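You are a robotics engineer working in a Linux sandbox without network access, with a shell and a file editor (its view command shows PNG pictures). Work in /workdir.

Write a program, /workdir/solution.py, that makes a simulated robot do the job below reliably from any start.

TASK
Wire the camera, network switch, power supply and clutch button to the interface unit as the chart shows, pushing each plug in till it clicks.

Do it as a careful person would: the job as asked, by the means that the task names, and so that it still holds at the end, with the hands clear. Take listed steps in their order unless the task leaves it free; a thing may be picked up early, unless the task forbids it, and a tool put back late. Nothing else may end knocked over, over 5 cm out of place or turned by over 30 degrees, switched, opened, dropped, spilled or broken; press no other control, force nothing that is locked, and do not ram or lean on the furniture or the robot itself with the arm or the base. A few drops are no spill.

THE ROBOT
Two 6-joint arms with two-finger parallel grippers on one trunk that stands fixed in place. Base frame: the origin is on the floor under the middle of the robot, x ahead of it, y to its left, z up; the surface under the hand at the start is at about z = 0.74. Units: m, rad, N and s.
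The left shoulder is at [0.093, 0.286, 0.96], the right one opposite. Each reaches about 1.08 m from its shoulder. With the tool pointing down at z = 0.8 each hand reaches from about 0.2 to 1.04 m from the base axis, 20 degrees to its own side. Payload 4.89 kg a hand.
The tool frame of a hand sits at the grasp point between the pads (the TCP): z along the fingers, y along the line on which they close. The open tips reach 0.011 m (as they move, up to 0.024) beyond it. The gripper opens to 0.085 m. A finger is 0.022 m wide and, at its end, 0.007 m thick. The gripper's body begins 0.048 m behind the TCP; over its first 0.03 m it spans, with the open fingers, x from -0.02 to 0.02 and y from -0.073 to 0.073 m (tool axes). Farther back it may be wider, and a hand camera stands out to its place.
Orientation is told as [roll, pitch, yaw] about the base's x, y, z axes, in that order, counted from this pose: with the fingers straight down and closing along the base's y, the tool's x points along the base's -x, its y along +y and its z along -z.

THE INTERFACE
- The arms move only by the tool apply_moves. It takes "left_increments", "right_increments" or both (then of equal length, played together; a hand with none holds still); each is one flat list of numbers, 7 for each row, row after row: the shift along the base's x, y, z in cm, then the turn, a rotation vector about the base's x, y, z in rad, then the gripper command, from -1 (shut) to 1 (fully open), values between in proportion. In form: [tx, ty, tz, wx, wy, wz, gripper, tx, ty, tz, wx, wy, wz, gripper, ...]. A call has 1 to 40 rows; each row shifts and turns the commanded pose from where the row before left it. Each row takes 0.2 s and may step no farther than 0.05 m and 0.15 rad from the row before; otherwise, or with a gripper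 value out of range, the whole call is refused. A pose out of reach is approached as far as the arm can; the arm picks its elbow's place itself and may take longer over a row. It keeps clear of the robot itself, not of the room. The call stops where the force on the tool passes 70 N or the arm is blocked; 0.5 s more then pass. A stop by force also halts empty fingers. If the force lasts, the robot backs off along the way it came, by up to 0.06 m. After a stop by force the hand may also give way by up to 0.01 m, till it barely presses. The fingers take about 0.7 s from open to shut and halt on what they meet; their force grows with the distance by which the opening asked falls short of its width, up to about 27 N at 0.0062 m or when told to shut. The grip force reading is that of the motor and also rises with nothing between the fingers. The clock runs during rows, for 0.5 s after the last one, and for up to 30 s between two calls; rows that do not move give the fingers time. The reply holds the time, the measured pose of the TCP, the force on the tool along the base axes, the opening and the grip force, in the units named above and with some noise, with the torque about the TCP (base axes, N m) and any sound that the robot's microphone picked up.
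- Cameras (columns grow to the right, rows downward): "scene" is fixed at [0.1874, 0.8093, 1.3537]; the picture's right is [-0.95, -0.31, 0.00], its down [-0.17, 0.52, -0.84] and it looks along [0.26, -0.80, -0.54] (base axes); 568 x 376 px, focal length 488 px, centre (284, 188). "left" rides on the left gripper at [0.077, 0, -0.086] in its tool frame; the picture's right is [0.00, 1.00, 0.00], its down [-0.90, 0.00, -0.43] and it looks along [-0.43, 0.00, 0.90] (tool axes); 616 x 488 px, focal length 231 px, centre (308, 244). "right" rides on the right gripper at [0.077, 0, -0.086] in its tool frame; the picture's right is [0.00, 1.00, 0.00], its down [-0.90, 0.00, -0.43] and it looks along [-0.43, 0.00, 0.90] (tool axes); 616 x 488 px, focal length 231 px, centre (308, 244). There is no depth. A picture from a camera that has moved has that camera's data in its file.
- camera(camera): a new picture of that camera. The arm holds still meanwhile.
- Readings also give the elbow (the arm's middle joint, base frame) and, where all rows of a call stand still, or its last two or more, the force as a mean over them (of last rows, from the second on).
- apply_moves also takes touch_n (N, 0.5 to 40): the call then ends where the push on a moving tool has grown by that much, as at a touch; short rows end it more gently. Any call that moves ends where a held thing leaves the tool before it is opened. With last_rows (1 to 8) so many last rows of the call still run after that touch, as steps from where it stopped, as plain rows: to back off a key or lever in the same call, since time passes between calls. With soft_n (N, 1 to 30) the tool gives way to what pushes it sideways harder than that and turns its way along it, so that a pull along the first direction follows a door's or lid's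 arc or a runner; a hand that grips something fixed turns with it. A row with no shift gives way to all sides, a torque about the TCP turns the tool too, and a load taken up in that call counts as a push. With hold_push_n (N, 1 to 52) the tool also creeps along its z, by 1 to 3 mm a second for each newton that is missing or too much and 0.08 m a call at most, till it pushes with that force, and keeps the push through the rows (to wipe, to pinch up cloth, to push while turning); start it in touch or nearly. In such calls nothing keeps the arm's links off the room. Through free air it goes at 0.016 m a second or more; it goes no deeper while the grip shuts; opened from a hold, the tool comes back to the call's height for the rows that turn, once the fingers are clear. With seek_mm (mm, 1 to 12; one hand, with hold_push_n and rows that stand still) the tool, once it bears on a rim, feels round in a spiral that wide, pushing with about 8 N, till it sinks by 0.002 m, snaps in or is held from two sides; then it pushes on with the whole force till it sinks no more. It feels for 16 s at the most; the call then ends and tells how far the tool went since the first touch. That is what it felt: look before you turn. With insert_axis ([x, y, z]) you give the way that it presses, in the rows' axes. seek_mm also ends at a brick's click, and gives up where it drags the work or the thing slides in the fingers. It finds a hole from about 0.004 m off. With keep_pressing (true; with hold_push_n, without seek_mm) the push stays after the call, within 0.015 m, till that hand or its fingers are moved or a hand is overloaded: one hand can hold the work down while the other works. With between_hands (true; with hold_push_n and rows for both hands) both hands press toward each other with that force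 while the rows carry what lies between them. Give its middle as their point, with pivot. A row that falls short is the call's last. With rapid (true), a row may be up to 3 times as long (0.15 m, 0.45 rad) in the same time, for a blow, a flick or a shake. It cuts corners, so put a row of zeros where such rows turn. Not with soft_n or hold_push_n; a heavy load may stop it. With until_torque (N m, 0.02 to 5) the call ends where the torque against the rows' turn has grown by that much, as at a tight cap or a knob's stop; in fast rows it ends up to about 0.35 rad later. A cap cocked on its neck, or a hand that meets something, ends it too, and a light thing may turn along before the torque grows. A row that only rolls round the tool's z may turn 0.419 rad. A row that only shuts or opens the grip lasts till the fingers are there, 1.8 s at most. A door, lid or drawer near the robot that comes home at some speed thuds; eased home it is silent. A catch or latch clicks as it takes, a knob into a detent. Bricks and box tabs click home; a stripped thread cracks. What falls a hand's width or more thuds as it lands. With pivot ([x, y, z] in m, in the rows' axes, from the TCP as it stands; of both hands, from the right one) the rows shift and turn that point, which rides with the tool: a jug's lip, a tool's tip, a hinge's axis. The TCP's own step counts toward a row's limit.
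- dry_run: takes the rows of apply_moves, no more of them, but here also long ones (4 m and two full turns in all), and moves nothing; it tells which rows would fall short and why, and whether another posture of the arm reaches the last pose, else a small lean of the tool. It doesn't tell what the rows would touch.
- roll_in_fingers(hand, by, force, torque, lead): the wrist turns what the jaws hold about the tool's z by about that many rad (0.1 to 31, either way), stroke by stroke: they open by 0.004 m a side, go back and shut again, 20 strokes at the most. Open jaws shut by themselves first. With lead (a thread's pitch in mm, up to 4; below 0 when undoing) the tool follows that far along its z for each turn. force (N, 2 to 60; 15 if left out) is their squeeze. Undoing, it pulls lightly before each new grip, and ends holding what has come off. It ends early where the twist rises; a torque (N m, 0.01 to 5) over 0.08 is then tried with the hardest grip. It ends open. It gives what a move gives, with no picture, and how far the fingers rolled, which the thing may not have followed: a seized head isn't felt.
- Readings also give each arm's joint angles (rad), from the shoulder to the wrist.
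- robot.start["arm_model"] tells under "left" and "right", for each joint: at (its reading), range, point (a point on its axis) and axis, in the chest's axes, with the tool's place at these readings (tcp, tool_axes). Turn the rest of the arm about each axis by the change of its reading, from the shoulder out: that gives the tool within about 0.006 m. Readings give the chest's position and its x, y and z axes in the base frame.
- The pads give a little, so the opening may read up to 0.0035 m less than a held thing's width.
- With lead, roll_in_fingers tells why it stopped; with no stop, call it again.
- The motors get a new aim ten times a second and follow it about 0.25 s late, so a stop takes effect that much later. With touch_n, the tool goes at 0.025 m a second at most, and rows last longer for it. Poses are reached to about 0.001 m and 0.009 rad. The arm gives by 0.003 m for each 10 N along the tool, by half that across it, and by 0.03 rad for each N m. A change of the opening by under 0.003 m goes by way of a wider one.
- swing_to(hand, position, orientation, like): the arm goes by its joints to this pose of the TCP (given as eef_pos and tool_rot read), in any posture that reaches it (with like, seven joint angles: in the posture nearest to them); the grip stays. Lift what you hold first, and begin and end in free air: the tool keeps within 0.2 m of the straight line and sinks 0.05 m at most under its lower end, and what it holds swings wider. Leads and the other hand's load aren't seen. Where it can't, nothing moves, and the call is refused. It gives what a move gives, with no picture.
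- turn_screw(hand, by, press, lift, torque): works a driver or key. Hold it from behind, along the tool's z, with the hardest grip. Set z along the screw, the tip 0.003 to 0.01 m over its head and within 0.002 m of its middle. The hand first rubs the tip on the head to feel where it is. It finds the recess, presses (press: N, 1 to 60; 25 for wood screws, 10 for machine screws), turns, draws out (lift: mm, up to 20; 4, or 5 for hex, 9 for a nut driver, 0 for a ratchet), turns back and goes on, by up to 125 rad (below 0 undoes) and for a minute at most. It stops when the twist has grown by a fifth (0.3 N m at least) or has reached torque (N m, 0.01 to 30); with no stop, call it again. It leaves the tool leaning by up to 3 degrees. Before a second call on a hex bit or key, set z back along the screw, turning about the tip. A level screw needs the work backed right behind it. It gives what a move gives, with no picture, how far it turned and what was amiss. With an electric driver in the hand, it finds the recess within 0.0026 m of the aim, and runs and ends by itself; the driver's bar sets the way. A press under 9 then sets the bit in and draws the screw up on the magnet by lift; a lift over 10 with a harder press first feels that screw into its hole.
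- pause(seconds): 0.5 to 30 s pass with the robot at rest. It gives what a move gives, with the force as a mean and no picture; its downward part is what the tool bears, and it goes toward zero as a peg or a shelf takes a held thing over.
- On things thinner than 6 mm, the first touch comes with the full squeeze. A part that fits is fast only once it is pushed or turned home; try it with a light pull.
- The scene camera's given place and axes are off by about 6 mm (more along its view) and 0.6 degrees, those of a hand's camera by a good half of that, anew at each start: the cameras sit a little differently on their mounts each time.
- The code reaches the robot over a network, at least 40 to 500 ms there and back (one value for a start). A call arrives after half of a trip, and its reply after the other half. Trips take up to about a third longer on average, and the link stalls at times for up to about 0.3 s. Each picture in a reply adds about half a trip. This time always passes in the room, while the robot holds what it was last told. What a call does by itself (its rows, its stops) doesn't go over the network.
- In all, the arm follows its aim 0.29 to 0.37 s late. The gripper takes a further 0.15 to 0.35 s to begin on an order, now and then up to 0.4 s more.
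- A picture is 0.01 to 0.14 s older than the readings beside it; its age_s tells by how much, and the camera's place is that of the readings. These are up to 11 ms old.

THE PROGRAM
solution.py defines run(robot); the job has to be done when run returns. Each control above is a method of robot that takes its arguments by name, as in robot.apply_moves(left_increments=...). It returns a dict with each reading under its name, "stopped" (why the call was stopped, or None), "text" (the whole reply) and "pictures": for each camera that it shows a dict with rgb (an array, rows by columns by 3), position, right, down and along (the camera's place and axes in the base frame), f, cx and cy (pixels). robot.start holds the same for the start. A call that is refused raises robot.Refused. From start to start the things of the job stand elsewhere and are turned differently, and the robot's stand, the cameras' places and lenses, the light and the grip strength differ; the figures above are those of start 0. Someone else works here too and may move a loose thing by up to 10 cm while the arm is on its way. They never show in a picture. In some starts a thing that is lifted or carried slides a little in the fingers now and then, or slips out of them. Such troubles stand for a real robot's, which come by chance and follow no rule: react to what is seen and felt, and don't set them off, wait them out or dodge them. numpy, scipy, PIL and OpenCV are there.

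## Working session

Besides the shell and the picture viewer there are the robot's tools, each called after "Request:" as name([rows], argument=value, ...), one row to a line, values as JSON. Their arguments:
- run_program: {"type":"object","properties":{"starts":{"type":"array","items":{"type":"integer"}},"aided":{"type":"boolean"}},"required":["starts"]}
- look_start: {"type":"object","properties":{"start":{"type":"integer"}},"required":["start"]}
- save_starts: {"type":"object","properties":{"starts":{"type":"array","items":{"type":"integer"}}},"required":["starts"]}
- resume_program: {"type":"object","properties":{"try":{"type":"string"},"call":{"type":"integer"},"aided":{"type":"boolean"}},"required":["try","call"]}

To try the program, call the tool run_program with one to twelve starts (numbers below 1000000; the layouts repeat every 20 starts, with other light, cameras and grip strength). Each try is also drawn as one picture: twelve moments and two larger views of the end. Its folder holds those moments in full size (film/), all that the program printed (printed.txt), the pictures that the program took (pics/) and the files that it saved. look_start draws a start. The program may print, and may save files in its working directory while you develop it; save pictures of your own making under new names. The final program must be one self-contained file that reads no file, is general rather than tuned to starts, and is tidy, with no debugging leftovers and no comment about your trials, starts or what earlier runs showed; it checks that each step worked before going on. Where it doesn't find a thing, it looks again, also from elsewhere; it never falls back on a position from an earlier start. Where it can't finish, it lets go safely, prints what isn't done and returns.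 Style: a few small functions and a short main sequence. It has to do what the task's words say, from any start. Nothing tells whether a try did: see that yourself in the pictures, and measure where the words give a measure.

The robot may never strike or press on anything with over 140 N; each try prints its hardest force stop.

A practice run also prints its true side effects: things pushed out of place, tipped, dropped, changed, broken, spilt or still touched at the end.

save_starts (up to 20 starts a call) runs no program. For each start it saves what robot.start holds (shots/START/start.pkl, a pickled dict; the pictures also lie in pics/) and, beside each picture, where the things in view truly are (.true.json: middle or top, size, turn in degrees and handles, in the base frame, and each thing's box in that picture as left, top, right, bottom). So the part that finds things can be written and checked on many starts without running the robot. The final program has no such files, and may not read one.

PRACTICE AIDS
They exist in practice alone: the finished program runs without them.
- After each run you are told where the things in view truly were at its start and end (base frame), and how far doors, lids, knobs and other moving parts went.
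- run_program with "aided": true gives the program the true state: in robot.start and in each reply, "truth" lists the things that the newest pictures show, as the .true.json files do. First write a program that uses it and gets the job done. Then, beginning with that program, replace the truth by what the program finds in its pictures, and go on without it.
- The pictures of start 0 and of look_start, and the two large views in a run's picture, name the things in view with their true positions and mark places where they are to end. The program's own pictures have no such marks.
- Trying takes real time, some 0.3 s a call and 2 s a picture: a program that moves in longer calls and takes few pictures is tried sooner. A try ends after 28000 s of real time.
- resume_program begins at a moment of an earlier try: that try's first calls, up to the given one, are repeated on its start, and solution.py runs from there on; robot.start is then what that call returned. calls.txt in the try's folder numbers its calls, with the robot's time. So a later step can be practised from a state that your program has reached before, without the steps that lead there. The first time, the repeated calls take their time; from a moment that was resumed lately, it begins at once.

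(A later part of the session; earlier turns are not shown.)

View /workdir/runs/047_start351/film.png

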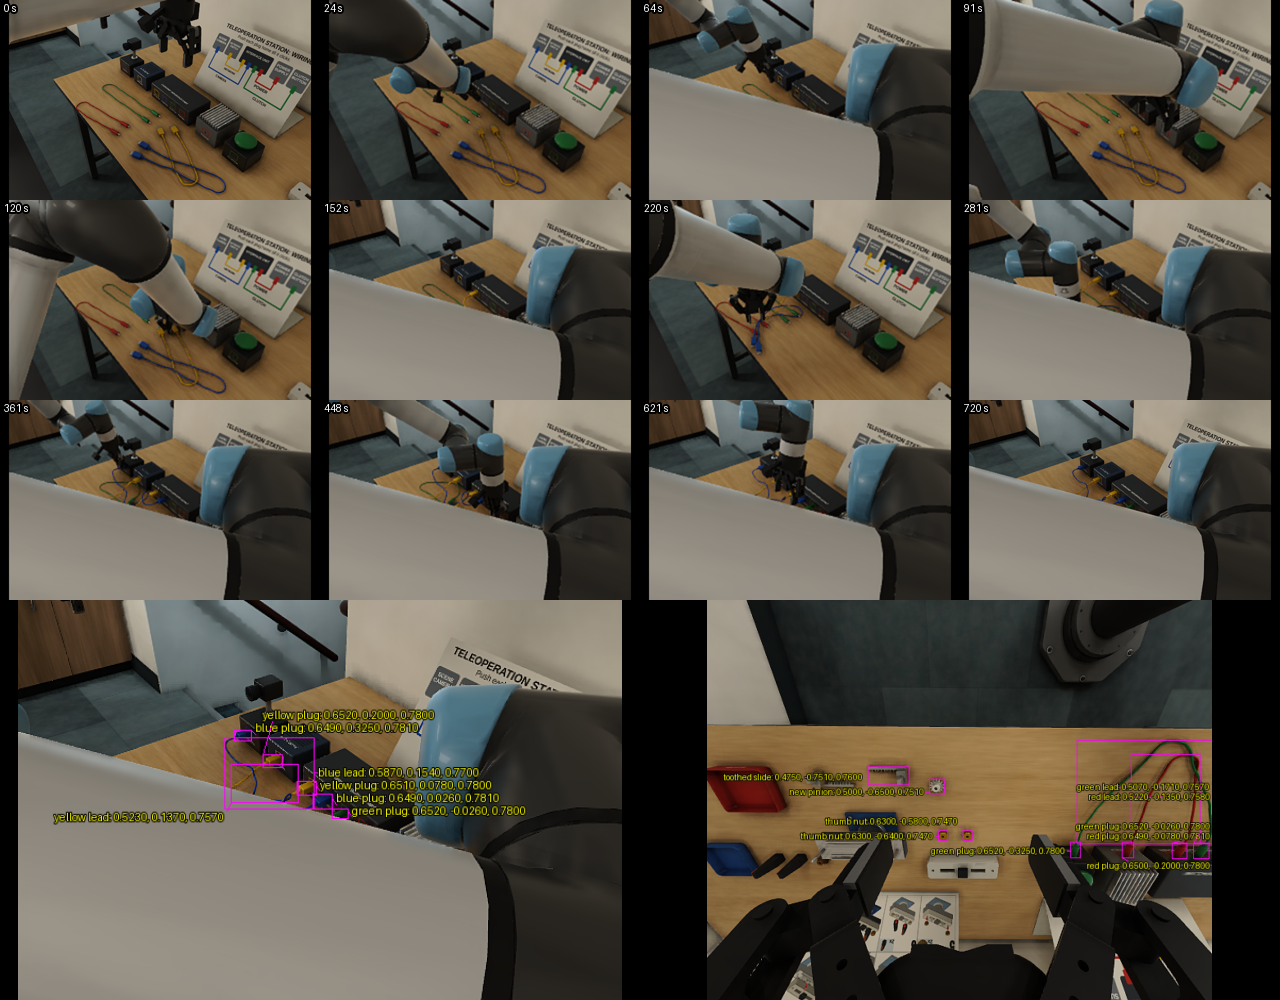

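Request:
run_program(starts=[352,353,354,355,356,357,358,359,371,362,366,374], aided=false)

```text
start 352: the program ran to its end; ended at 606 s after 330 calls; force stops 0; side effects: none; picture: runs/048_start352/film.png
truly, at the start (base frame, m): blue lead middle [0.435, -0.139, 0.743]; blue plug middle [0.382, 0.016, 0.747], turned 28.0 degrees; blue plug middle [0.338, -0.008, 0.747], turned 28.0 degrees; yellow lead middle [0.529, -0.2, 0.75]; yellow plug middle [0.506, -0.064, 0.747], turned 31.0 degrees; yellow plug middle [0.463, -0.09, 0.747], turned 31.0 degrees; red lead middle [0.414, 0.329, 0.743]; red plug middle [0.463, 0.205, 0.747], turned -169.0 degrees; red plug middle [0.414, 0.196, 0.747], turned -169.0 degrees; green lead middle [0.484, 0.212, 0.743]; green plug middle [0.512, 0.045, 0.747], turned 168.0 degrees; green plug middle [0.463, 0.055, 0.747], turned 168.0 degrees; wiring chart middle [0.82, -0.091, 0.873], turned -89.0 degrees
truly, at the end (base frame, m): blue lead middle [0.408, 0.223, 0.754]; blue plug middle [0.549, 0.076, 0.78], turned -91.0 degrees; blue plug middle [0.549, 0.374, 0.78], turned -89.0 degrees; yellow lead middle [0.536, 0.207, 0.8]; yellow plug middle [0.551, 0.128, 0.78], turned -92.0 degrees; yellow plug middle [0.551, 0.25, 0.781], turned -90.0 degrees; red lead middle [0.422, -0.092, 0.759]; red plug middle [0.55, -0.028, 0.78], turned -90.0 degrees; red plug middle [0.549, -0.15, 0.781], turned -93.0 degrees; green lead middle [0.407, -0.131, 0.756]; green plug middle [0.552, 0.024, 0.78], turned -90.0 degrees; green plug middle [0.552, -0.275, 0.78], turned -90.0 degrees; new pinion middle [0.4, -0.6, 0.751], turned -90.0 degrees; toothed slide middle [0.375, -0.701, 0.76], turned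 -90.0 degrees; thumb nut middle [0.53, -0.59, 0.747], turned -90.0 degrees; thumb nut middle [0.53, -0.53, 0.747], turned -90.0 degrees

start 353: the program ran to its end; ended at 592 s after 317 calls; force stops 0; side effects: none; picture: runs/048_start353/film.png
truly, at the start (base frame, m): blue lead middle [0.382, -0.087, 0.743]; blue plug middle [0.407, 0.074, 0.747], turned 0.0 degrees; blue plug middle [0.357, 0.074, 0.747], turned 0.0 degrees; yellow lead middle [0.545, -0.183, 0.743]; yellow plug middle [0.569, -0.05, 0.747], turned 0.0 degrees; yellow plug middle [0.519, -0.05, 0.747], turned 0.0 degrees; red lead middle [0.439, 0.385, 0.743]; red plug middle [0.447, 0.251, 0.747], turned 173.0 degrees; red plug middle [0.397, 0.257, 0.747], turned 173.0 degrees; green lead middle [0.553, 0.423, 0.743]; green plug middle [0.552, 0.253, 0.747], turned 154.0 degrees; green plug middle [0.507, 0.276, 0.747], turned 154.0 degrees; wiring chart middle [0.873, -0.046, 0.873], turned -100.0 degrees; light switch rocker middle [1.035, 0.35, 1.123], turned to 7.0 degrees (shut -7.0, open 7.0); thumb nut middle [0.58, -0.48, 0.747], turned -90.0 degrees; gear cover middle [0.68, -0.49, 0.76], turned -90.0 degrees
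truly, at the end (base frame, m): blue lead middle [0.457, 0.276, 0.757]; blue plug middle [0.599, 0.127, 0.78], turned -92.0 degrees; blue plug middle [0.599, 0.424, 0.78], turned -87.0 degrees; yellow lead middle [0.473, 0.233, 0.758]; yellow plug middle [0.601, 0.178, 0.78], turned -90.0 degrees; yellow plug middle [0.601, 0.3, 0.78], turned -90.0 degrees; red lead middle [0.472, -0.035, 0.758]; red plug middle [0.6, 0.022, 0.78], turned -90.0 degrees; red plug middle [0.6, -0.1, 0.781], turned -91.0 degrees; green lead middle [0.459, -0.087, 0.756]; green plug middle [0.602, 0.074, 0.78], turned -90.0 degrees; green plug middle [0.602, -0.225, 0.78], turned -90.0 degrees; toothed slide middle [0.425, -0.651, 0.76], turned -90.0 degrees; new pinion middle [0.45, -0.55, 0.751], turned -90.0 degrees; thumb nut middle [0.58, -0.54, 0.747], turned -90.0 degrees; toothed slide middle [0.435, -0.769, 0.76], turned 90.0 degrees
truly, parts that move: light switch rocker turns from -7 (shut) to 7 (open) degrees: 7 at the start, 7 to 7 on the way, 7 at the end

start 354: the program ran to its end; ended at 672 s after 344 calls; force stops 0; side effects: none; picture: runs/048_start354/film.png
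truly, at the start (base frame, m): blue lead middle [0.406, -0.269, 0.742]; blue plug middle [0.472, -0.12, 0.747], turned -15.0 degrees; blue plug middle [0.424, -0.107, 0.747], turned -15.0 degrees; yellow lead middle [0.593, -0.291, 0.743]; yellow plug middle [0.603, -0.156, 0.747], turned 7.0 degrees; yellow plug middle [0.553, -0.161, 0.747], turned 7.0 degrees; red lead middle [0.503, 0.283, 0.743]; red plug middle [0.508, 0.15, 0.747], turned 172.0 degrees; red plug middle [0.459, 0.157, 0.747], turned 172.0 degrees; green lead middle [0.597, 0.232, 0.743]; green plug middle [0.608, 0.063, 0.747], turned 156.0 degrees; green plug middle [0.562, 0.084, 0.747], turned 156.0 degrees; wiring chart middle [0.947, 0.005, 0.873], turned -89.0 degrees; gear cover middle [0.73, -0.59, 0.76], turned -90.0 degrees; thumb nut middle [0.63, -0.58, 0.747], turned -90.0 degrees
truly, at the end (base frame, m): blue lead middle [0.508, 0.173, 0.756]; blue plug middle [0.649, 0.026, 0.78], turned -91.0 degrees; blue plug middle [0.65, 0.325, 0.78], turned -90.0 degrees; yellow lead middle [0.523, 0.138, 0.757]; yellow plug middle [0.652, 0.078, 0.78], turned -90.0 degrees; yellow plug middle [0.652, 0.2, 0.78], turned -90.0 degrees; red lead middle [0.522, -0.139, 0.758]; red plug middle [0.65, -0.078, 0.78], turned -91.0 degrees; red plug middle [0.65, -0.2, 0.78], turned -90.0 degrees; green lead middle [0.511, -0.192, 0.757]; green plug middle [0.652, -0.026, 0.78], turned -90.0 degrees; green plug middle [0.652, -0.325, 0.78], turned -90.0 degrees; new pinion middle [0.5, -0.65, 0.751], turned -90.0 degrees; toothed slide middle [0.475, -0.751, 0.76], turned -90.0 degrees; thumb nut middle [0.63, -0.58, 0.747], turned -90.0 degrees; thumb nut middle [0.63, -0.64, 0.747], turned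 -90.0 degrees

start 355: the program ran to its end; ended at 600 s after 314 calls; force stops 0; side effects: none; picture: runs/048_start355/film.png
truly, at the start (base frame, m): blue lead middle [0.499, -0.113, 0.743]; blue plug middle [0.467, 0.051, 0.747], turned 39.0 degrees; blue plug middle [0.428, 0.02, 0.747], turned 39.0 degrees; yellow lead middle [0.62, -0.165, 0.743]; yellow plug middle [0.599, -0.028, 0.747], turned 28.0 degrees; yellow plug middle [0.555, -0.052, 0.747], turned 28.0 degrees; red lead middle [0.416, 0.282, 0.743]; red plug middle [0.486, 0.168, 0.747], turned -159.0 degrees; red plug middle [0.439, 0.15, 0.747], turned -159.0 degrees; green lead middle [0.54, 0.35, 0.743]; green plug middle [0.608, 0.198, 0.747], turned -165.0 degrees; green plug middle [0.56, 0.185, 0.747], turned -165.0 degrees; thumb nut middle [0.63, -0.48, 0.747], turned -90.0 degrees
truly, at the end (base frame, m): blue lead middle [0.509, 0.286, 0.755]; blue plug middle [0.649, 0.126, 0.78], turned -90.0 degrees; blue plug middle [0.649, 0.425, 0.78], turned -89.0 degrees; yellow lead middle [0.524, 0.244, 0.756]; yellow plug middle [0.651, 0.178, 0.78], turned -90.0 degrees; yellow plug middle [0.652, 0.3, 0.78], turned -90.0 degrees; red lead middle [0.522, -0.042, 0.76]; red plug middle [0.65, 0.022, 0.78], turned -90.0 degrees; red plug middle [0.649, -0.1, 0.781], turned -92.0 degrees; green lead middle [0.507, -0.068, 0.755]; green plug middle [0.652, 0.074, 0.78], turned -90.0 degrees; green plug middle [0.652, -0.225, 0.78], turned -90.0 degrees; toothed slide middle [0.475, -0.651, 0.76], turned -90.0 degrees; new pinion middle [0.5, -0.55, 0.751], turned -90.0 degrees; toothed slide middle [0.485, -0.769, 0.76], turned 90.0 degrees; thumb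 nut middle [0.63, -0.54, 0.747], turned -90.0 degrees

start 356: the program ran to its end; ended at 662 s after 360 calls; force stops 0; side effects: none; picture: runs/048_start356/film.png
truly, at the start (base frame, m): blue lead middle [0.276, -0.297, 0.743]; blue plug middle [0.298, -0.135, 0.747], turned 1.0 degrees; blue plug middle [0.248, -0.136, 0.747], turned 1.0 degrees; yellow lead middle [0.417, -0.242, 0.743]; yellow plug middle [0.407, -0.106, 0.747], turned 19.0 degrees; yellow plug middle [0.36, -0.122, 0.747], turned 19.0 degrees; red lead middle [0.239, 0.113, 0.743]; red plug middle [0.255, -0.02, 0.747], turned 176.0 degrees; red plug middle [0.205, -0.016, 0.747], turned 176.0 degrees; green lead middle [0.381, 0.181, 0.743]; green plug middle [0.397, 0.012, 0.747], turned 161.0 degrees; green plug middle [0.349, 0.028, 0.747], turned 161.0 degrees; wiring chart middle [0.741, -0.102, 0.873], turned -86.0 degrees; gear cover middle [0.53, -0.64, 0.76], turned -90.0 degrees; thumb nut middle [0.43, -0.63, 0.747], turned -90.0 degrees
truly, at the end (base frame, m): blue lead middle [0.307, 0.128, 0.756]; blue plug middle [0.449, -0.023, 0.78], turned -91.0 degrees; blue plug middle [0.45, 0.275, 0.78], turned -90.0 degrees; yellow lead middle [0.323, 0.089, 0.757]; yellow plug middle [0.451, 0.028, 0.78], turned -90.0 degrees; yellow plug middle [0.452, 0.15, 0.78], turned -90.0 degrees; red lead middle [0.322, -0.186, 0.761]; red plug middle [0.45, -0.25, 0.78], turned 90.0 degrees; red plug middle [0.449, -0.127, 0.78], turned 88.0 degrees; green lead middle [0.306, -0.232, 0.758]; green plug middle [0.452, -0.076, 0.78], turned -90.0 degrees; green plug middle [0.452, -0.375, 0.78], turned -90.0 degrees; thumb nut middle [0.43, -0.63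, 0.747], turned -90.0 degrees; gear cover middle [0.53, -0.64, 0.76], turned -90.0 degrees; thumb nut middle [0.43, -0.69, 0.747], turned -90.0 degrees; new pinion middle [0.3, -0.7, 0.751], turned -90.0 degrees

start 357: the program ran to its end; ended at 608 s after 329 calls; force stops 0; side effects: none; picture: runs/048_start357/film.png
truly, at the start (base frame, m): blue lead middle [0.44, -0.143, 0.743]; blue plug middle [0.431, 0.02, 0.747], turned 13.0 degrees; blue plug middle [0.382, 0.01, 0.747], turned 14.0 degrees; yellow lead middle [0.518, -0.18, 0.743]; yellow plug middle [0.544, -0.043, 0.747], turned -3.0 degrees; yellow plug middle [0.498, -0.052, 0.747], turned 1.0 degrees; red lead middle [0.354, 0.209, 0.742]; red plug middle [0.413, 0.089, 0.747], turned -164.0 degrees; red plug middle [0.365, 0.076, 0.747], turned -164.0 degrees; green lead middle [0.509, 0.231, 0.743]; green plug middle [0.561, 0.074, 0.747], turned -170.0 degrees; green plug middle [0.511, 0.065, 0.747], turned -170.0 degrees; wiring chart middle [0.879, 0.033, 0.873], turned -93.0 degrees
truly, at the end (base frame, m): blue lead middle [0.458, 0.223, 0.757]; blue plug middle [0.599, 0.076, 0.78], turned -91.0 degrees; blue plug middle [0.599, 0.374, 0.781], turned -88.0 degrees; yellow lead middle [0.474, 0.182, 0.757]; yellow plug middle [0.601, 0.128, 0.78], turned -90.0 degrees; yellow plug middle [0.602, 0.25, 0.78], turned -90.0 degrees; red lead middle [0.474, -0.075, 0.758]; red plug middle [0.6, -0.028, 0.78], turned -90.0 degrees; red plug middle [0.6, -0.15, 0.78], turned -90.0 degrees; green lead middle [0.457, -0.115, 0.757]; green plug middle [0.602, 0.024, 0.78], turned -90.0 degrees; green plug middle [0.602, -0.275, 0.78], turned -90.0 degrees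; new pinion middle [0.45, -0.6, 0.751], turned -90.0 degrees; toothed slide middle [0.425, -0.701, 0.76], turned -90.0 degrees; thumb nut middle [0.58, -0.59, 0.747], turned -90.0 degrees; thumb nut middle [0.58, -0.53, 0.747], turned -90.0 degrees

start 358: the program ran to its end; ended at 594 s after 332 calls; force stops 0; side effects: none; picture: runs/048_start358/film.png
truly, at the start (base frame, m): blue lead middle [0.395, -0.224, 0.743]; blue plug middle [0.379, -0.062, 0.747], turned 14.0 degrees; blue plug middle [0.331, -0.074, 0.747], turned 15.0 degrees; yellow lead middle [0.43, -0.325, 0.744]; yellow plug middle [0.515, -0.216, 0.747], turned -27.0 degrees; yellow plug middle [0.459, -0.194, 0.747], turned -27.0 degrees; red lead middle [0.393, 0.184, 0.743]; red plug middle [0.376, 0.052, 0.747], turned 164.0 degrees; red plug middle [0.328, 0.066, 0.747], turned 161.0 degrees; green lead middle [0.466, 0.167, 0.743]; green plug middle [0.47, 0.002, 0.747], turned 178.0 degrees; green plug middle [0.42, 0.007, 0.747], turned 174.0 degrees; wiring chart middle [0.825, -0.062, 0.873], turned -96.0 degrees
truly, at the end (base frame, m): blue lead middle [0.409, 0.177, 0.754]; blue plug middle [0.549, 0.026, 0.78], turned -90.0 degrees; blue plug middle [0.55, 0.325, 0.78], turned -90.0 degrees; yellow lead middle [0.423, 0.135, 0.758]; yellow plug middle [0.551, 0.078, 0.78], turned -90.0 degrees; yellow plug middle [0.551, 0.2, 0.78], turned -90.0 degrees; red lead middle [0.424, -0.146, 0.76]; red plug middle [0.55, -0.078, 0.78], turned -90.0 degrees; red plug middle [0.549, -0.2, 0.781], turned -91.0 degrees; green lead middle [0.407, -0.171, 0.755]; green plug middle [0.552, -0.026, 0.78], turned -90.0 degrees; green plug middle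 [0.552, -0.325, 0.78], turned -90.0 degrees; new pinion middle [0.4, -0.65, 0.751], turned -90.0 degrees; thumb nut middle [0.53, -0.58, 0.747], turned -90.0 degrees; thumb nut middle [0.53, -0.64, 0.747], turned -90.0 degrees; toothed slide middle [0.375, -0.751, 0.76], turned -90.0 degrees

start 359: the program ran to its end; ended at 590 s after 332 calls; force stops 0; side effects: none; picture: runs/048_start359/film.png
truly, at the start (base frame, m): blue lead middle [0.412, -0.215, 0.743]; blue plug middle [0.419, -0.051, 0.747], turned 6.0 degrees; blue plug middle [0.369, -0.057, 0.747], turned 6.0 degrees; yellow lead middle [0.52, -0.251, 0.743]; yellow plug middle [0.534, -0.116, 0.747], turned 5.0 degrees; yellow plug middle [0.484, -0.121, 0.747], turned 5.0 degrees; red lead middle [0.376, 0.195, 0.743]; red plug middle [0.447, 0.082, 0.747], turned -158.0 degrees; red plug middle [0.401, 0.063, 0.747], turned -158.0 degrees; green lead middle [0.545, 0.299, 0.743]; green plug middle [0.57, 0.135, 0.747], turned 180.0 degrees; green plug middle [0.519, 0.135, 0.747], turned 180.0 degrees; light switch rocker middle [1.035, 0.2, 1.123], turned to 7.0 degrees (shut -7.0, open 7.0); wiring chart middle [0.867, -0.141, 0.873], turned -95.0 degrees
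truly, at the end (base frame, m): blue lead middle [0.458, 0.127, 0.757]; blue plug middle [0.599, -0.024, 0.78], turned -91.0 degrees; blue plug middle [0.599, 0.275, 0.78], turned -90.0 degrees; yellow lead middle [0.473, 0.083, 0.756]; yellow plug middle [0.601, 0.028, 0.78], turned -90.0 degrees; yellow plug middle [0.601, 0.15, 0.78], turned -90.0 degrees; red lead middle [0.473, -0.177, 0.759]; red plug middle [0.599, -0.128, 0.781], turned -90.0 degrees; red plug middle [0.6, -0.25, 0.78], turned -90.0 degrees; green lead middle [0.458, -0.226, 0.757]; green plug middle [0.602, -0.076, 0.78], turned -90.0 degrees; green plug middle [0.602, -0.375, 0.78], turned -90.0 degrees; new pinion middle [0.45, -0.7, 0.751], turned -90.0 degrees; thumb nut middle [0.58, -0.63, 0.747], turned -90.0 degrees; toothed slide middle [0.425, -0.801, 0.76], turned -90.0 degrees; thumb nut middle [0.58, -0.69, 0.747], turned -90.0 degrees
truly, parts that move: light switch rocker turns from -7 (shut) to 7 (open) degrees: 7 at the start, 7 to 7 on the way, 7 at the end

start 371: the program ran to its end; ended at 833 s after 482 calls; force stops 0; side effects: none; picture: runs/048_start371/film.png
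truly, at the start (base frame, m): blue lead middle [0.527, -0.259, 0.744]; blue plug middle [0.482, -0.101, 0.747], turned 17.0 degrees; blue plug middle [0.44, -0.123, 0.747], turned 26.0 degrees; yellow lead middle [0.544, -0.219, 0.743]; yellow plug middle [0.611, -0.104, 0.747], turned -13.0 degrees; yellow plug middle [0.565, -0.083, 0.747], turned -19.0 degrees; red lead middle [0.424, 0.147, 0.743]; red plug middle [0.483, 0.027, 0.747], turned -165.0 degrees; red plug middle [0.435, 0.014, 0.747], turned -165.0 degrees; green lead middle [0.563, 0.166, 0.743]; green plug middle [0.609, 0.007, 0.747], turned -173.0 degrees; green plug middle [0.559, 0.001, 0.747], turned -173.0 degrees; wiring chart middle [0.961, -0.133, 0.873], turned -90.0 degrees
truly, at the end (base frame, m): blue lead middle [0.511, 0.168, 0.774]; blue plug middle [0.649, 0.026, 0.78], turned -90.0 degrees; blue plug middle [0.649, 0.325, 0.781], turned 91.0 degrees; yellow lead middle [0.543, 0.125, 0.76]; yellow plug middle [0.651, 0.2, 0.78], turned 90.0 degrees; yellow plug middle [0.651, 0.078, 0.78], turned -90.0 degrees; red lead middle [0.522, -0.143, 0.758]; red plug middle [0.65, -0.078, 0.779], turned -90.0 degrees; red plug middle [0.65, -0.2, 0.78], turned -90.0 degrees; green lead middle [0.508, -0.167, 0.754]; green plug middle [0.652, -0.026, 0.78], turned -90.0 degrees; green plug middle [0.652, -0.325, 0.78], turned -90.0 degrees; new pinion middle [0.5, -0.65, 0.751], turned -90.0 degrees; toothed slide middle [0.475, -0.751, 0.76], turned -90.0 degrees; thumb nut middle [0.63, -0.58, 0.747], turned -90.0 degrees; thumb nut middle [0.63, -0.64, 0.747], turned -90.0 degrees

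start 362: the program ran to its end; ended at 609 s after 331 calls; force stops 0; side effects: none; picture: runs/048_start362/film.png
truly, at the start (base frame, m): blue lead middle [0.484, -0.334, 0.743]; blue plug middle [0.427, -0.18, 0.747], turned 28.0 degrees; blue plug middle [0.384, -0.206, 0.747], turned 30.0 degrees; yellow lead middle [0.473, -0.318, 0.745]; yellow plug middle [0.572, -0.225, 0.747], turned -33.0 degrees; yellow plug middle [0.531, -0.195, 0.747], turned -37.0 degrees; red lead middle [0.425, 0.108, 0.743]; red plug middle [0.423, -0.025, 0.747], turned 169.0 degrees; red plug middle [0.374, -0.015, 0.747], turned 168.0 degrees; green lead middle [0.568, 0.072, 0.743]; green plug middle [0.55, -0.097, 0.747], turned 146.0 degrees; green plug middle [0.509, -0.068, 0.747], turned 146.0 degrees; wiring chart middle [0.878, -0.285, 0.873], turned -95.0 degrees
truly, at the end (base frame, m): blue lead middle [0.458, 0.069, 0.754]; blue plug middle [0.599, -0.074, 0.78], turned -90.0 degrees; blue plug middle [0.599, 0.225, 0.78], turned -90.0 degrees; yellow lead middle [0.472, 0.044, 0.759]; yellow plug middle [0.601, -0.022, 0.78], turned -90.0 degrees; yellow plug middle [0.602, 0.1, 0.78], turned -90.0 degrees; red lead middle [0.472, -0.237, 0.758]; red plug middle [0.6, -0.178, 0.78], turned -90.0 degrees; red plug middle [0.6, -0.3, 0.78], turned -90.0 degrees; green lead middle [0.462, -0.298, 0.758]; green plug middle [0.602, -0.126, 0.78], turned -90.0 degrees; green plug middle [0.602, -0.425, 0.78], turned -90.0 degrees; new pinion middle [0.45, -0.75, 0.751], turned -90.0 degrees; thumb nut middle [0.58, -0.68, 0.747], turned -90.0 degrees; thumb nut middle [0.58, -0.74, 0.747], turned -90.0 degrees; toothed slide middle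 [0.425, -0.851, 0.76], turned -90.0 degrees

start 366: the program ran to its end; ended at 804 s after 421 calls; force stops 0; side effects: none; picture: runs/048_start366/film.png
truly, at the start (base frame, m): blue lead middle [0.284, -0.303, 0.743]; blue plug middle [0.346, -0.151, 0.747], turned -13.0 degrees; blue plug middle [0.297, -0.14, 0.747], turned -13.0 degrees; yellow lead middle [0.389, -0.251, 0.743]; yellow plug middle [0.467, -0.14, 0.747], turned -24.0 degrees; yellow plug middle [0.421, -0.12, 0.747], turned -24.0 degrees; red lead middle [0.238, 0.079, 0.738]; red plug middle [0.326, -0.021, 0.747], turned -148.0 degrees; red plug middle [0.283, -0.047, 0.747], turned -148.0 degrees; green lead middle [0.367, 0.134, 0.743]; green plug middle [0.458, -0.006, 0.747], turned -156.0 degrees; green plug middle [0.412, -0.026, 0.747], turned -156.0 degrees; wiring chart middle [0.78, -0.158, 0.873], turned -90.0 degrees; gear cover middle [0.58, -0.69, 0.76], turned -90.0 degrees; thumb nut middle [0.48, -0.68, 0.747], turned -90.0 degrees
truly, at the end (base frame, m): blue lead middle [0.358, 0.077, 0.761]; blue plug middle [0.499, 0.225, 0.78], turned 90.0 degrees; blue plug middle [0.499, -0.074, 0.78], turned 90.0 degrees; yellow lead middle [0.373, 0.038, 0.763]; yellow plug middle [0.501, 0.1, 0.78], turned 90.0 degrees; yellow plug middle [0.501, -0.022, 0.78], turned 90.0 degrees; red lead middle [0.372, -0.237, 0.762]; red plug middle [0.5, -0.178, 0.781], turned -92.0 degrees; red plug middle [0.5, -0.3, 0.78], turned -90.0 degrees; green lead middle [0.357, -0.272, 0.755]; green plug middle [0.502, -0.126, 0.78], turned -90.0 degrees; green plug middle [0.502, -0.425, 0.78], turned -90.0 degrees; thumb nut middle [0.48, -0.68,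 0.747], turned -90.0 degrees; thumb nut middle [0.48, -0.74, 0.747], turned -90.0 degrees; gear cover middle [0.58, -0.69, 0.76], turned -90.0 degrees; new pinion middle [0.35, -0.75, 0.751], turned -90.0 degrees

start 374: the program ran to its end; ended at 753 s after 340 calls; force stops 0; side effects: none; picture: runs/048_start374/film.png
truly, at the start (base frame, m): blue lead middle [0.406, -0.269, 0.742]; blue plug middle [0.472, -0.12, 0.747], turned -15.0 degrees; blue plug middle [0.424, -0.107, 0.747], turned -15.0 degrees; yellow lead middle [0.593, -0.291, 0.743]; yellow plug middle [0.603, -0.156, 0.747], turned 7.0 degrees; yellow plug middle [0.553, -0.161, 0.747], turned 7.0 degrees; red lead middle [0.503, 0.283, 0.743]; red plug middle [0.508, 0.15, 0.747], turned 172.0 degrees; red plug middle [0.459, 0.157, 0.747], turned 172.0 degrees; green lead middle [0.597, 0.232, 0.743]; green plug middle [0.608, 0.063, 0.747], turned 156.0 degrees; green plug middle [0.562, 0.084, 0.747], turned 156.0 degrees
truly, at the end (base frame, m): blue lead middle [0.507, 0.176, 0.756]; blue plug middle [0.649, 0.026, 0.78], turned -92.0 degrees; blue plug middle [0.649, 0.325, 0.78], turned -89.0 degrees; yellow lead middle [0.523, 0.137, 0.758]; yellow plug middle [0.651, 0.078, 0.78], turned -90.0 degrees; yellow plug middle [0.652, 0.2, 0.78], turned -90.0 degrees; red lead middle [0.522, -0.142, 0.758]; red plug middle [0.65, -0.078, 0.78], turned -91.0 degrees; red plug middle [0.65, -0.2, 0.78], turned -90.0 degrees; green lead middle [0.509, -0.19, 0.758]; green plug middle [0.652, -0.026, 0.78], turned -90.0 degrees; green plug middle [0.652, -0.325, 0.78], turned -90.0 degrees; new pinion middle [0.5, -0.65, 0.751], turned -90.0 degrees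; toothed slide middle [0.475, -0.751, 0.76], turned -90.0 degrees; thumb nut middle [0.63, -0.58, 0.747], turned -90.0 degrees; thumb nut middle [0.63, -0.64, 0.747], turned -90.0 degrees
```

```bash
cd /workdir; for d in runs/048_start*; do echo "$d: $(wc -c < $d/printed.txt)"; cat $d/printed.txt; done; cmp solution.py solution_v047.py && echo same; grep -n -i -E "truth|open\(|imwrite|\.save|pickle|debug|start [0-9]|try [0-9]|print\(" solution.py
```

```text
runs/048_start352: 0
runs/048_start353: 0
runs/048_start354: 0
runs/048_start355: 0
runs/048_start356: 0
runs/048_start357: 0
runs/048_start358: 0
runs/048_start359: 0
runs/048_start362: 0
runs/048_start366: 0
runs/048_start371: 0
runs/048_start374: 0
same
1105:        print("Not done: the sockets could not be found, so nothing is wired.")
1108:        print(f"Not done: the {colour} lead is not plugged into the {where}.")
```

View /workdir/runs/048_start352/film.png

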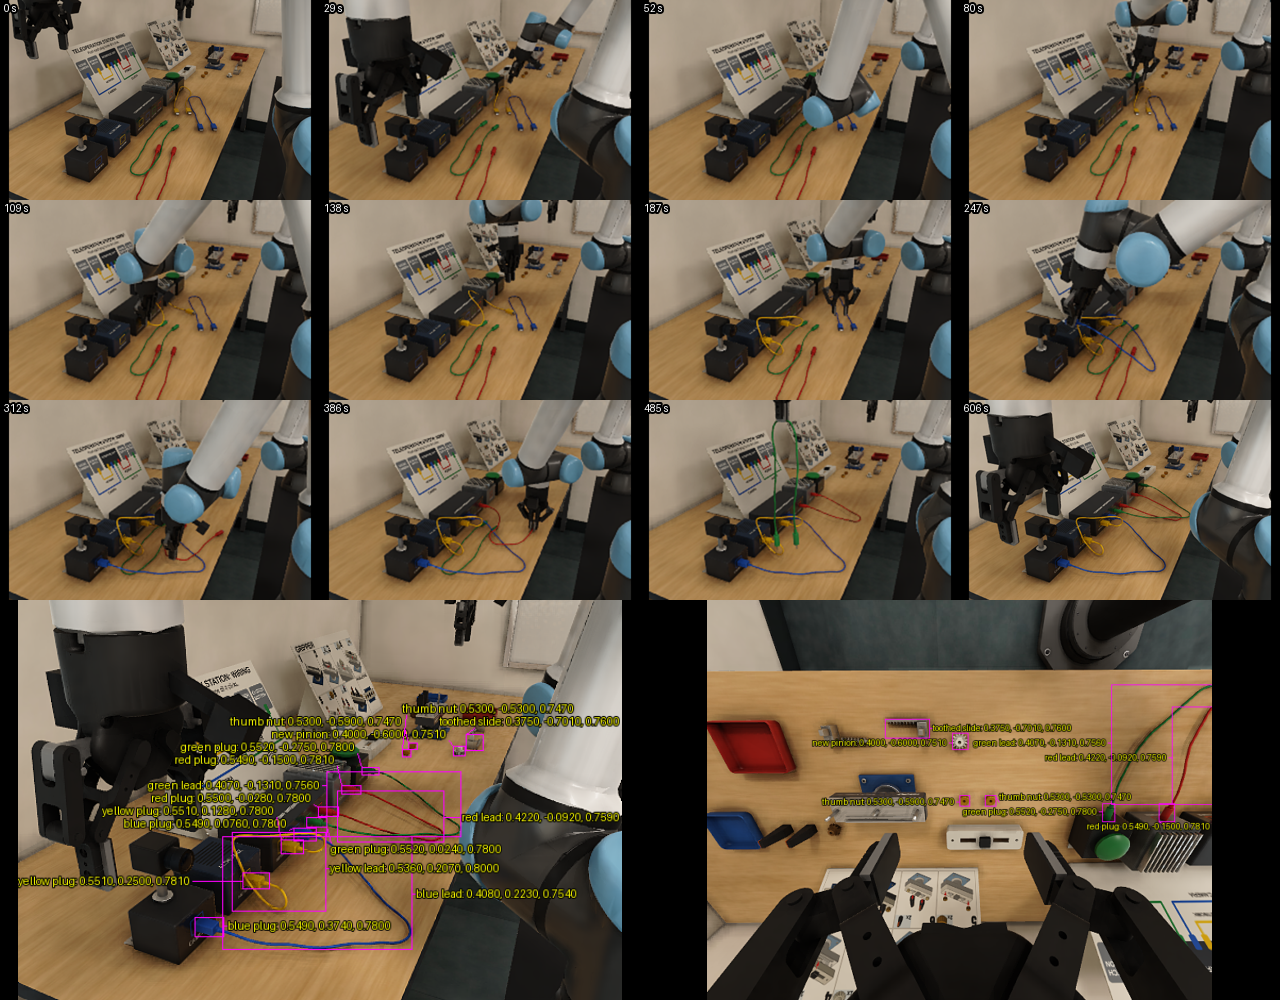

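View /workdir/runs/048_start371/film.png

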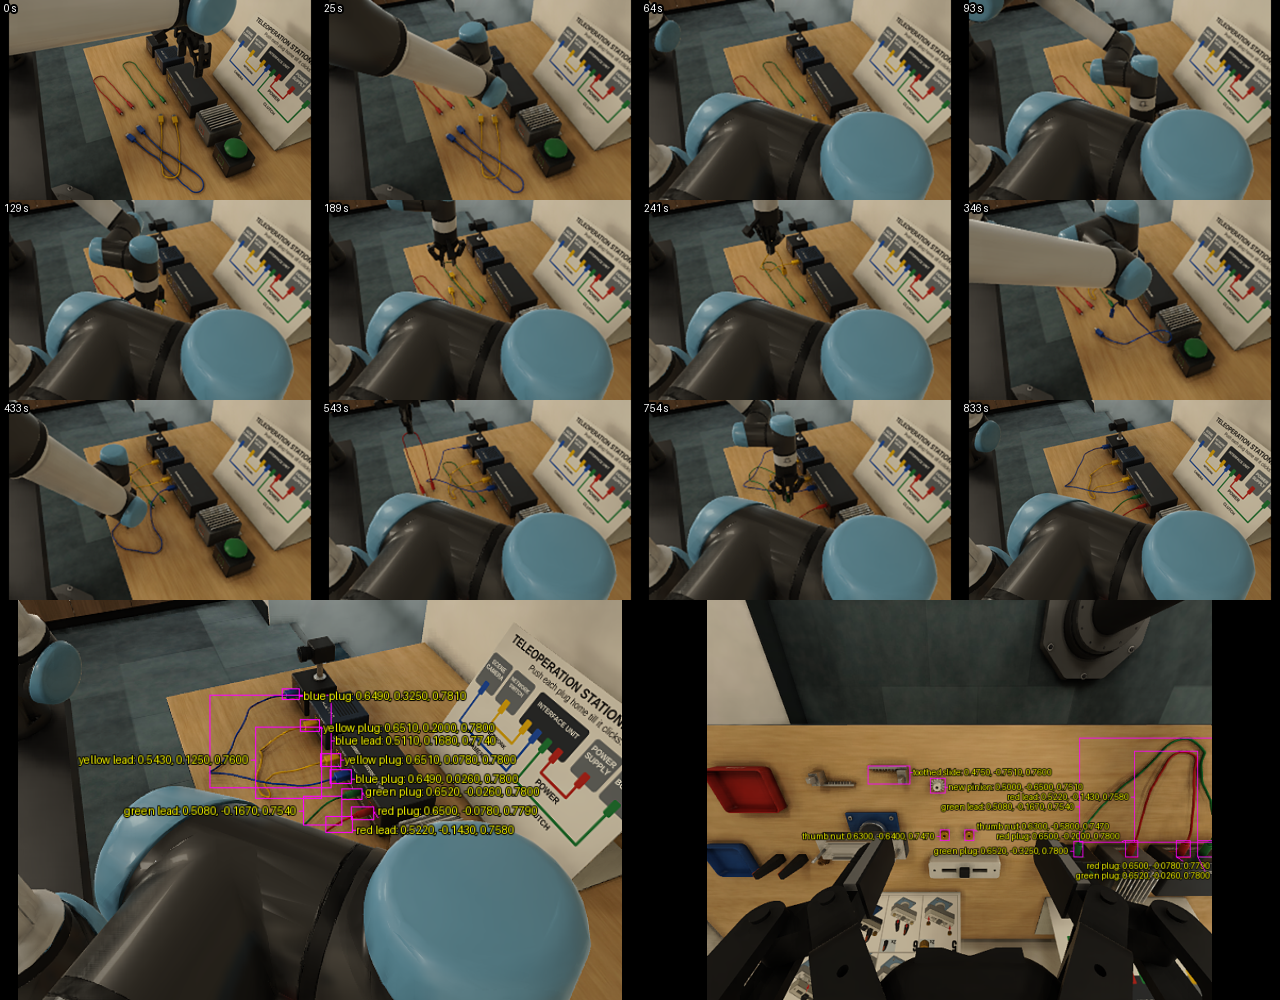

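```bash
cd /workdir; ls runs/048_start371; head -5 runs/048_start371/calls.txt | cut -c1-400; echo; for d in runs/047_start* runs/048_start*; do echo "$d calls=$(wc -l < $d/calls.txt) thud=$(grep -ci thud $d/calls.txt) click=$(grep -ci click $d/calls.txt) left=$(grep -ci -E 'leaves|left the|slip|slid' $d/calls.txt) pics=$(ls $d/pics/*.png | wc -l)"; done; cat runs/04[78]_start*/calls.txt | sed -E 's/[-0-9.]+//g' | cut -c1-140 | sort | uniq -c | sort -rn | head -30
```

```text
calls.txt
film
film.png
pics
printed.txt
solution.py
1 2.6 s apply_moves
2 5.1 s apply_moves
3 5.1 s camera
4 8.2 s apply_moves
5 9.8 s apply_moves

runs/047_start340 calls=320 thud=0 click=0 left=0 pics=66
runs/047_start341 calls=335 thud=0 click=0 left=0 pics=71
runs/047_start342 calls=352 thud=0 click=0 left=0 pics=72
runs/047_start343 calls=330 thud=0 click=0 left=0 pics=69
runs/047_start344 calls=297 thud=0 click=0 left=0 pics=63
runs/047_start345 calls=312 thud=0 click=0 left=0 pics=66
runs/047_start346 calls=399 thud=0 click=0 left=0 pics=76
runs/047_start347 calls=338 thud=0 click=0 left=0 pics=67
runs/047_start348 calls=314 thud=0 click=0 left=0 pics=65
runs/047_start349 calls=299 thud=0 click=0 left=0 pics=63
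runs/047_start350 calls=362 thud=0 click=0 left=0 pics=72
runs/047_start351 calls=409 thud=0 click=0 left=0 pics=84
runs/048_start352 calls=330 thud=0 click=0 left=0 pics=66
runs/048_start353 calls=317 thud=0 click=0 left=0 pics=67
runs/048_start354 calls=344 thud=0 click=0 left=0 pics=70
runs/048_start355 calls=314 thud=0 click=0 left=0 pics=66
runs/048_start356 calls=360 thud=0 click=0 left=0 pics=70
runs/048_start357 calls=329 thud=0 click=0 left=0 pics=70
runs/048_start358 calls=332 thud=0 click=0 left=0 pics=66
runs/048_start359 calls=332 thud=0 click=0 left=0 pics=66
runs/048_start362 calls=331 thud=0 click=0 left=0 pics=68
runs/048_start366 calls=421 thud=0 click=0 left=0 pics=80
runs/048_start371 calls=482 thud=0 click=0 left=0 pics=90
runs/048_start374 calls=340 thud=0 click=0 left=0 pics=71
   6274   s apply_moves
   1612   s camera
    413   s dry_run
```

```bash
cd /workdir; sed -n 1,30p solution.py; echo ...; sed -n 880,1108p solution.py
```

```text
"""Wire the camera, network switch, power supply and clutch button to the interface unit.

Each device is joined to the unit's socket of its own colour by the lead of that colour. The sockets are found, and
the hand cameras calibrated, from several views. Then each plug is found on the table, drawn clear of other leads if
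need be, gripped, and pushed in till it clicks. A last look makes sure that all eight still sit.
"""
from functools import cached_property
from itertools import chain, islice, product

import cv2
import numpy as np
from scipy import ndimage
from scipy.optimize import least_squares
from scipy.spatial import cKDTree
from scipy.spatial.transform import Rotation

X, Y, Z = np.eye(3)
TOOL_DOWN = np.diag([-1.0, 1.0, -1.0])
TABLE_Z = 0.74
SOCKET_Z = TABLE_Z + 0.04
APRON = 0.285                     # depth of the table in front of the devices
FRAME_HALF = (0.014, 0.0115)      # a socket's coloured frame, to the middle of its line
UNIT_PITCH = 0.052                # between the sockets of the interface unit
UNIT_ORDER = ("red", "green", "blue", "yellow")     # its sockets, toward +y
DEVICE = {"yellow": "network switch", "blue": "camera", "red": "power supply", "green": "clutch button"}
BODY, RELIEF, THICK = 0.030, 0.010, 0.014           # a plug: lengths of body and strain relief, height
TAIL = 0.045                      # the cable bends from this far behind the front of a plug's body
WIDTH = {"blue": 0.018, "yellow": 0.018, "red": 0.014, "green": 0.014}     # 0.014 wide is round
PIN = {"blue": 0.009, "yellow": 0.013, "red": 0.010, "green": 0.014}       # length of the metal end
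LENGTH = {"blue": 0.64, "yellow": 0.515, "red": 0.515, "green": 0.64}      # of the whole lead
...

def holds_squarely(hand, plug):
    return abs(hand.opening - WIDTH[plug.colour]) < 0.0018


def holds_tipped(hand, plug):
    """Whether the shut fingers hold a flat plug by its edges: anywhere from its height to its diagonal."""
    width = WIDTH[plug.colour]
    return width > THICK and not hand.width and THICK - 0.001 < hand.opening < np.hypot(width, THICK) + 0.0004


def regrip(bench, hand, plug, grip):
    """Roll the hand round a flat plug that its cable has tipped onto a corner, till the fingers meet its sides."""
    for roll in (0.5, -0.5, 0.75, -0.75):
        rolled = body_grip(plug, grip.angles[1], grip.angles[0], roll)
        if not holds_squarely(hand, plug) and bench.allows(rolled) and hand.reaches(rolled.pose, rolled.above):
            hand.move(width=rolled.width, rest=1)
            rolled.take(hand)


def pick(bench, hand, plug, grip):
    """Shut the fingers on the plug; gives it as it sits in the tool's frame, or None if it isn't held squarely."""
    hand.move(*grip.above, grip.width)
    seen = fit_plug(hand.look_from(grip.place + 0.05 * Z, grip.angles), plug, LYING)
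    bench.tried.append(grip.pad)
    if seen.match < 0.4 or np.linalg.norm(seen.middle - plug.middle) > 0.007:
        return None
    seen, (yaw, lean, roll) = seen if seen.match > 0.6 else plug, grip.angles
    grip = body_grip(seen, lean, yaw, roll, grip.width - WIDTH[plug.colour])
    if grip.take(hand) and THICK < WIDTH[plug.colour] < hand.opening - 0.0018:
        seen = seen.shifted(np.array([-0.002, 0, 0.0035, 0, 0, 0]))
        regrip(bench, hand, seen, grip)
    if not holds_squarely(hand, plug):
        return None
    axes = hand.axes @ tool_axes(0, lean, 0).T
    held = Plug(plug.colour, seen.front - axes[:, 1] * ((seen.front - hand.place) @ axes[:, 1]), axes)
    return held.carried(hand.pose, (np.zeros(3), np.eye(3)))


def slide_out(bench, hand, plug, grip):
    """Draw the gripped plug back if another lead lies by its metal end, which would scoop that lead up."""
    back = 0.002 * Z - 0.025 * plug.ahead
    crossed = Clutter(plug.view, plug.colour).room((plug.front + plug.tip) / 2) < 0.012
    if crossed and bench.allows(Grip(grip.pad + back, grip.angles, grip.width)):
        hand.move(hand.place + back, step=0.005)


def carry(hand, goal, angles, height):
    """Lift the plug, and take it at this height over the table to above the goal."""
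    start, end = (np.array([*place[:2], TABLE_Z + height]) for place in (hand.place, goal))
    risen = 0.75 * start + 0.25 * end, 0.75 * hand.angles + 0.25 * np.array(angles)
    return hand.move(hand.place + 0.03 * Z, step=0.01) and hand.follow([risen, (end, angles)], step=0.025)


def as_held(hand, held):
    """The plug's tip in the tool's frame and the droop of its nose, as the camera shows them; None if it slid far."""
    expected = held.carried((np.zeros(3), np.eye(3)), hand.pose)
    view = hand.look()
    seen = fit_plug(view, expected, HELD)
    droop = np.arcsin(expected.ahead[2]) - np.arcsin(seen.ahead[2])
    if seen.match < 0.7 or np.linalg.norm(seen.tip - expected.tip) > 0.012 or abs(droop) > 0.4:
        return None
    if abs(droop) > (0.07 if WIDTH[held.colour] == THICK else 0.15):
        return (seen.tip - hand.place) @ hand.axes, 1.3 * droop
    sight = unit(expected.middle - view.place)
    slip = np.cross(sight, np.cross(seen.middle - expected.middle, sight))
    return held.tip + slip @ hand.axes * (np.linalg.norm(slip) > 0.002), 0


def push_home(hand, key, socket, touch):
    """Push on from `touch`, where the tip meets the socket; feel for the hole, and tilt a plug that jams in it."""
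    hand.clicked = False
    hand.move(touch + 0.006 * X, step=0.002, touch_n=6)
    if hand.place[0] - touch[0] > 0.003 and not hand.clicked:
        hand.move(touch + (PIN[key[0]] + 0.009) * X, step=0.002, touch_n=17)
    if not hand.clicked:
        hand.move(rest=3, hold_push_n=18, seek_mm=5, insert_axis=[1, 0, 0])
    for tilt in (0.1, 0.1, 0.1, -0.4):
        if hand.clicked or hand.place[0] - touch[0] < 0.003:
            break
        tilt = max(tilt, least_lean(key) - hand.angles[1])
        hand.move(socket + turn(-tilt * Y) @ (hand.place - socket), hand.angles + [0, tilt, 0], step=0.005)
        hand.move(hand.place + 0.012 * X, step=0.002, touch_n=15)
    return hand.clicked


def press_flush(hand):
    """Push the gripped plug steadily against its stop, which lies a little beyond the click."""
    hand.move(rest=5, hold_push_n=14, insert_axis=[1, 0, 0])


def insert(hand, held, key, socket):
    """Come down before the socket, check how the plug sits and push it in level; tells whether it clicked."""
    if not hand.move(socket - hand.axes @ held.tip - 0.03 * X - 0.008 * Z, step=0.02) or hand.opening < THICK - 0.003:
        return False
    sitting = as_held(hand, held)
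    if sitting is None:
        return False
    angles = 0, np.clip(hand.angles[1] + sitting[1], least_lean(key), 0.65), 0
    touch = socket - tool_axes(*angles) @ sitting[0]
    return hand.settle(touch - 0.005 * X, angles, 0.0008) and push_home(hand, key, socket, touch)


def lay_down(bench, hand, plug, grip, key):
    """Lay the plug on open table before its socket, where its cable lies slack, or else where it was taken from."""
    hand.move(hand.place - 0.025 * X * (hand.place[2] < TRAVEL_Z), step=0.01)
    hand.rise()
    if hand.opening > 0.002:
        middles, yaws, scores = open_places(bench, plug, Plug(plug.colour, bench.sockets[key] - 0.1 * X))
        places = [Plug(plug.colour, middles[k] + heading(yaws[k]) * BODY / 2, turn(yaws[k] * Z))
                  for k in np.argsort(-scores)[:150:30]]
        ways = [body_grip(lying, grip.angles[1]) for lying in places]
        grip = next((way for way in ways if bench.allows(way) and hand.reaches(way.above, way.pose)), grip)
        hand.move(*grip.above, step=0.025)
        hand.move(grip.place + 0.03 * Z, step=0.025)
        hand.move(grip.place + 0.001 * Z, step=0.004, touch_n=4)
    hand.let_go(grip.width)


def plug_in(bench, hand, grip, plug, key):
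    """Take the plug to its socket and push it in; one that stood on its edge or won't go in is laid down there."""
    socket, angles = bench.sockets[key], (0, grip.angles[1], 0)
    height = 0.2 if bench.anchors(plug.colour) else 0.1
    held = pick(bench, hand, plug, grip)
    if not held and not holds_tipped(hand, plug):
        hand.let_go(grip.width)
        return
    slide_out(bench, hand, plug, grip)
    if carry(hand, socket - 0.065 * X, angles, height) and held and insert(hand, held, key, socket):
        press_flush(hand)
        bench.seated.add(key)
        bench.tried.clear()
        hand.let_go(grip.width)
    else:
        lay_down(bench, hand, plug, grip, key)


def plug_if_free(bench, plug, key):
    """Plug this end in if a hand can grip it as it lies; tells whether that could be tried."""
    plug = look_down_on(bench, plug)
    choice = plug and choose_grip(bench, plug, key)
    if choice:
        plug_in(bench, *choice, plug, key)
    return bool(choice)


def draw_clear(bench, plugs, tangled):
    """Draw one of the plugs into the open, or a tangled lead as a whole; a plug near the table's edge goes first."""
    plugs = sorted(plugs, key=lambda plug: min(plug.middle[0] - bench.edge_x, 0.08))
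    for plug in filter(None, (look_down_on(bench, plug) for plug in plugs)):
        if move_lead(bench, chain(lifts(bench, plug) if tangled else (), shifts(bench, plug))):
            return True
    return False


def wire(bench, colour):
    """Plug in both ends of a lead, after laying it out afresh if it lies badly; gives up where nothing avails."""
    lifted, idle = False, 0
    for attempt in range(ATTEMPTS):
        keys = [(colour, end) for end in ("unit", "device") if (colour, end) not in bench.seated]
        if not keys or idle == 3:
            return
        found, unplugged = search(bench, colour, len(keys)), len(keys) == 2
        plugs = sorted(found, key=lambda plug: -suits_unit(bench, plug, found))
        if unplugged and not lifted and any(lies_badly(bench, plug) for plug in plugs):
            lifted = any(move_lead(bench, lifts(bench, plug)) for plug in plugs)
            if lifted:
                continue
        if any(plug_if_free(bench, plug, key) for plug, key in zip(plugs, keys)):
            continue
        if not draw_clear(bench, plugs, tangled=unplugged and attempt % 3 == 2):
            ways = [lifts(bench, plug) for plug in plugs] if unplugged else [reels(bench, colour)]
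            idle += not any(move_lead(bench, way) for way in ways)


def press_in(bench, plug):
    """Grip a plug that stands out of its socket, and push it in as far as it goes."""
    hand, grip = next(bench.hands_for(plug.middle[1])), body_grip(plug, 0.32)
    hand.move(grip.place + [-0.05, 0, 0.19], grip.angles, grip.width)
    if grip.take(hand):
        hand.move(hand.place + 0.018 * X, step=0.002, touch_n=14)
        press_flush(hand)
    hand.let_go(grip.width)


def inspect(bench, pressed):
    """Look at the seated plugs, at doubtful ones from elsewhere too; strikes off lost ones and gives loose ones."""
    doubtful = {key: Plug(key[0], bench.sockets[key]) for key in bench.seated}
    for y, reach in ((-0.25, 0.125), (0, 0.125), (0.25, 0.125), (0.14, 0.2), (-0.14, 0.2)):
        keys = [key for key in doubtful if abs(bench.sockets[key][1] - bench.middle_y - y) < reach]
        if keys:
            view = bench.look_from((bench.face_x + 0.03, bench.middle_y + y, TABLE_Z + 0.235), (0, -0.2, 0))
        for key in keys:
            seen = fit_plug(view, Plug(key[0], bench.sockets[key]), SEATED)
            doubtful[key] = max(doubtful[key], seen, key=lambda plug: plug.match)
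            if seen.match > 0.6 and bench.sockets[key][0] - seen.front[0] < SEEN_GAP[key in pressed]:
                del doubtful[key]
    loose = {key: plug for key, plug in doubtful.items() if plug.match > 0.6}
    bench.seated -= doubtful.keys() - loose.keys()
    return loose


def wire_all(bench):
    """Wire every lead, the inner one of each side first; gives the sockets that are left without a firm plug."""
    loose, pressed = {}, set()
    for _ in range(ROUNDS):
        for key, plug in loose.items():
            press_in(bench, plug)
            pressed.add(key)
        for colour in DEVICE:
            wire(bench, colour)
        loose = inspect(bench, pressed)
        unwired = [key for key in bench.sockets if key not in bench.seated or key in loose]
        if not unwired:
            break
    return unwired


def run(robot):
    hands = {side: Hand(robot, side) for side in OTHER}
    sockets = locate_sockets(hands)
    unwired = wire_all(Bench(hands, sockets)) if sockets else []
    for hand in hands.values():
        hand.park()
    if not sockets:
        print("Not done: the sockets could not be found, so nothing is wired.")
    for colour, end in unwired:
        where = "interface unit" if end == "unit" else DEVICE[colour]
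        print(f"Not done: the {colour} lead is not plugged into the {where}.")
```

```bash
cd /workdir; mkdir -p v; python3 - <<'E'
import glob
from PIL import Image, ImageDraw
def sheet(run, lo, hi, out, cols=8, s=0.36):
    fs=sorted(f for f in glob.glob(f'runs/{run}/pics/*.png'))[lo:hi]
    w,h=int(616*s),int(488*s)
    im=Image.new('RGB',(cols*w,((len(fs)+cols-1)//cols)*h))
    for i,f in enumerate(fs):
        t=Image.open(f).convert('RGB').resize((w,h),Image.LANCZOS)
        ImageDraw.Draw(t).text((2,2),f.split('/')[-1][:-4],fill=(255,255,0))
        im.paste(t,((i%cols)*w,(i//cols)*h))
    im.save(out)
sheet('048_start371',12,60,'v/s371.png')
sheet('048_start366',12,76,'v/s366.png')
sheet('047_start351',16,80,'v/s351.png')
sheet('047_start346',10,74,'v/s346.png')
E
```

```text
(no output)
```

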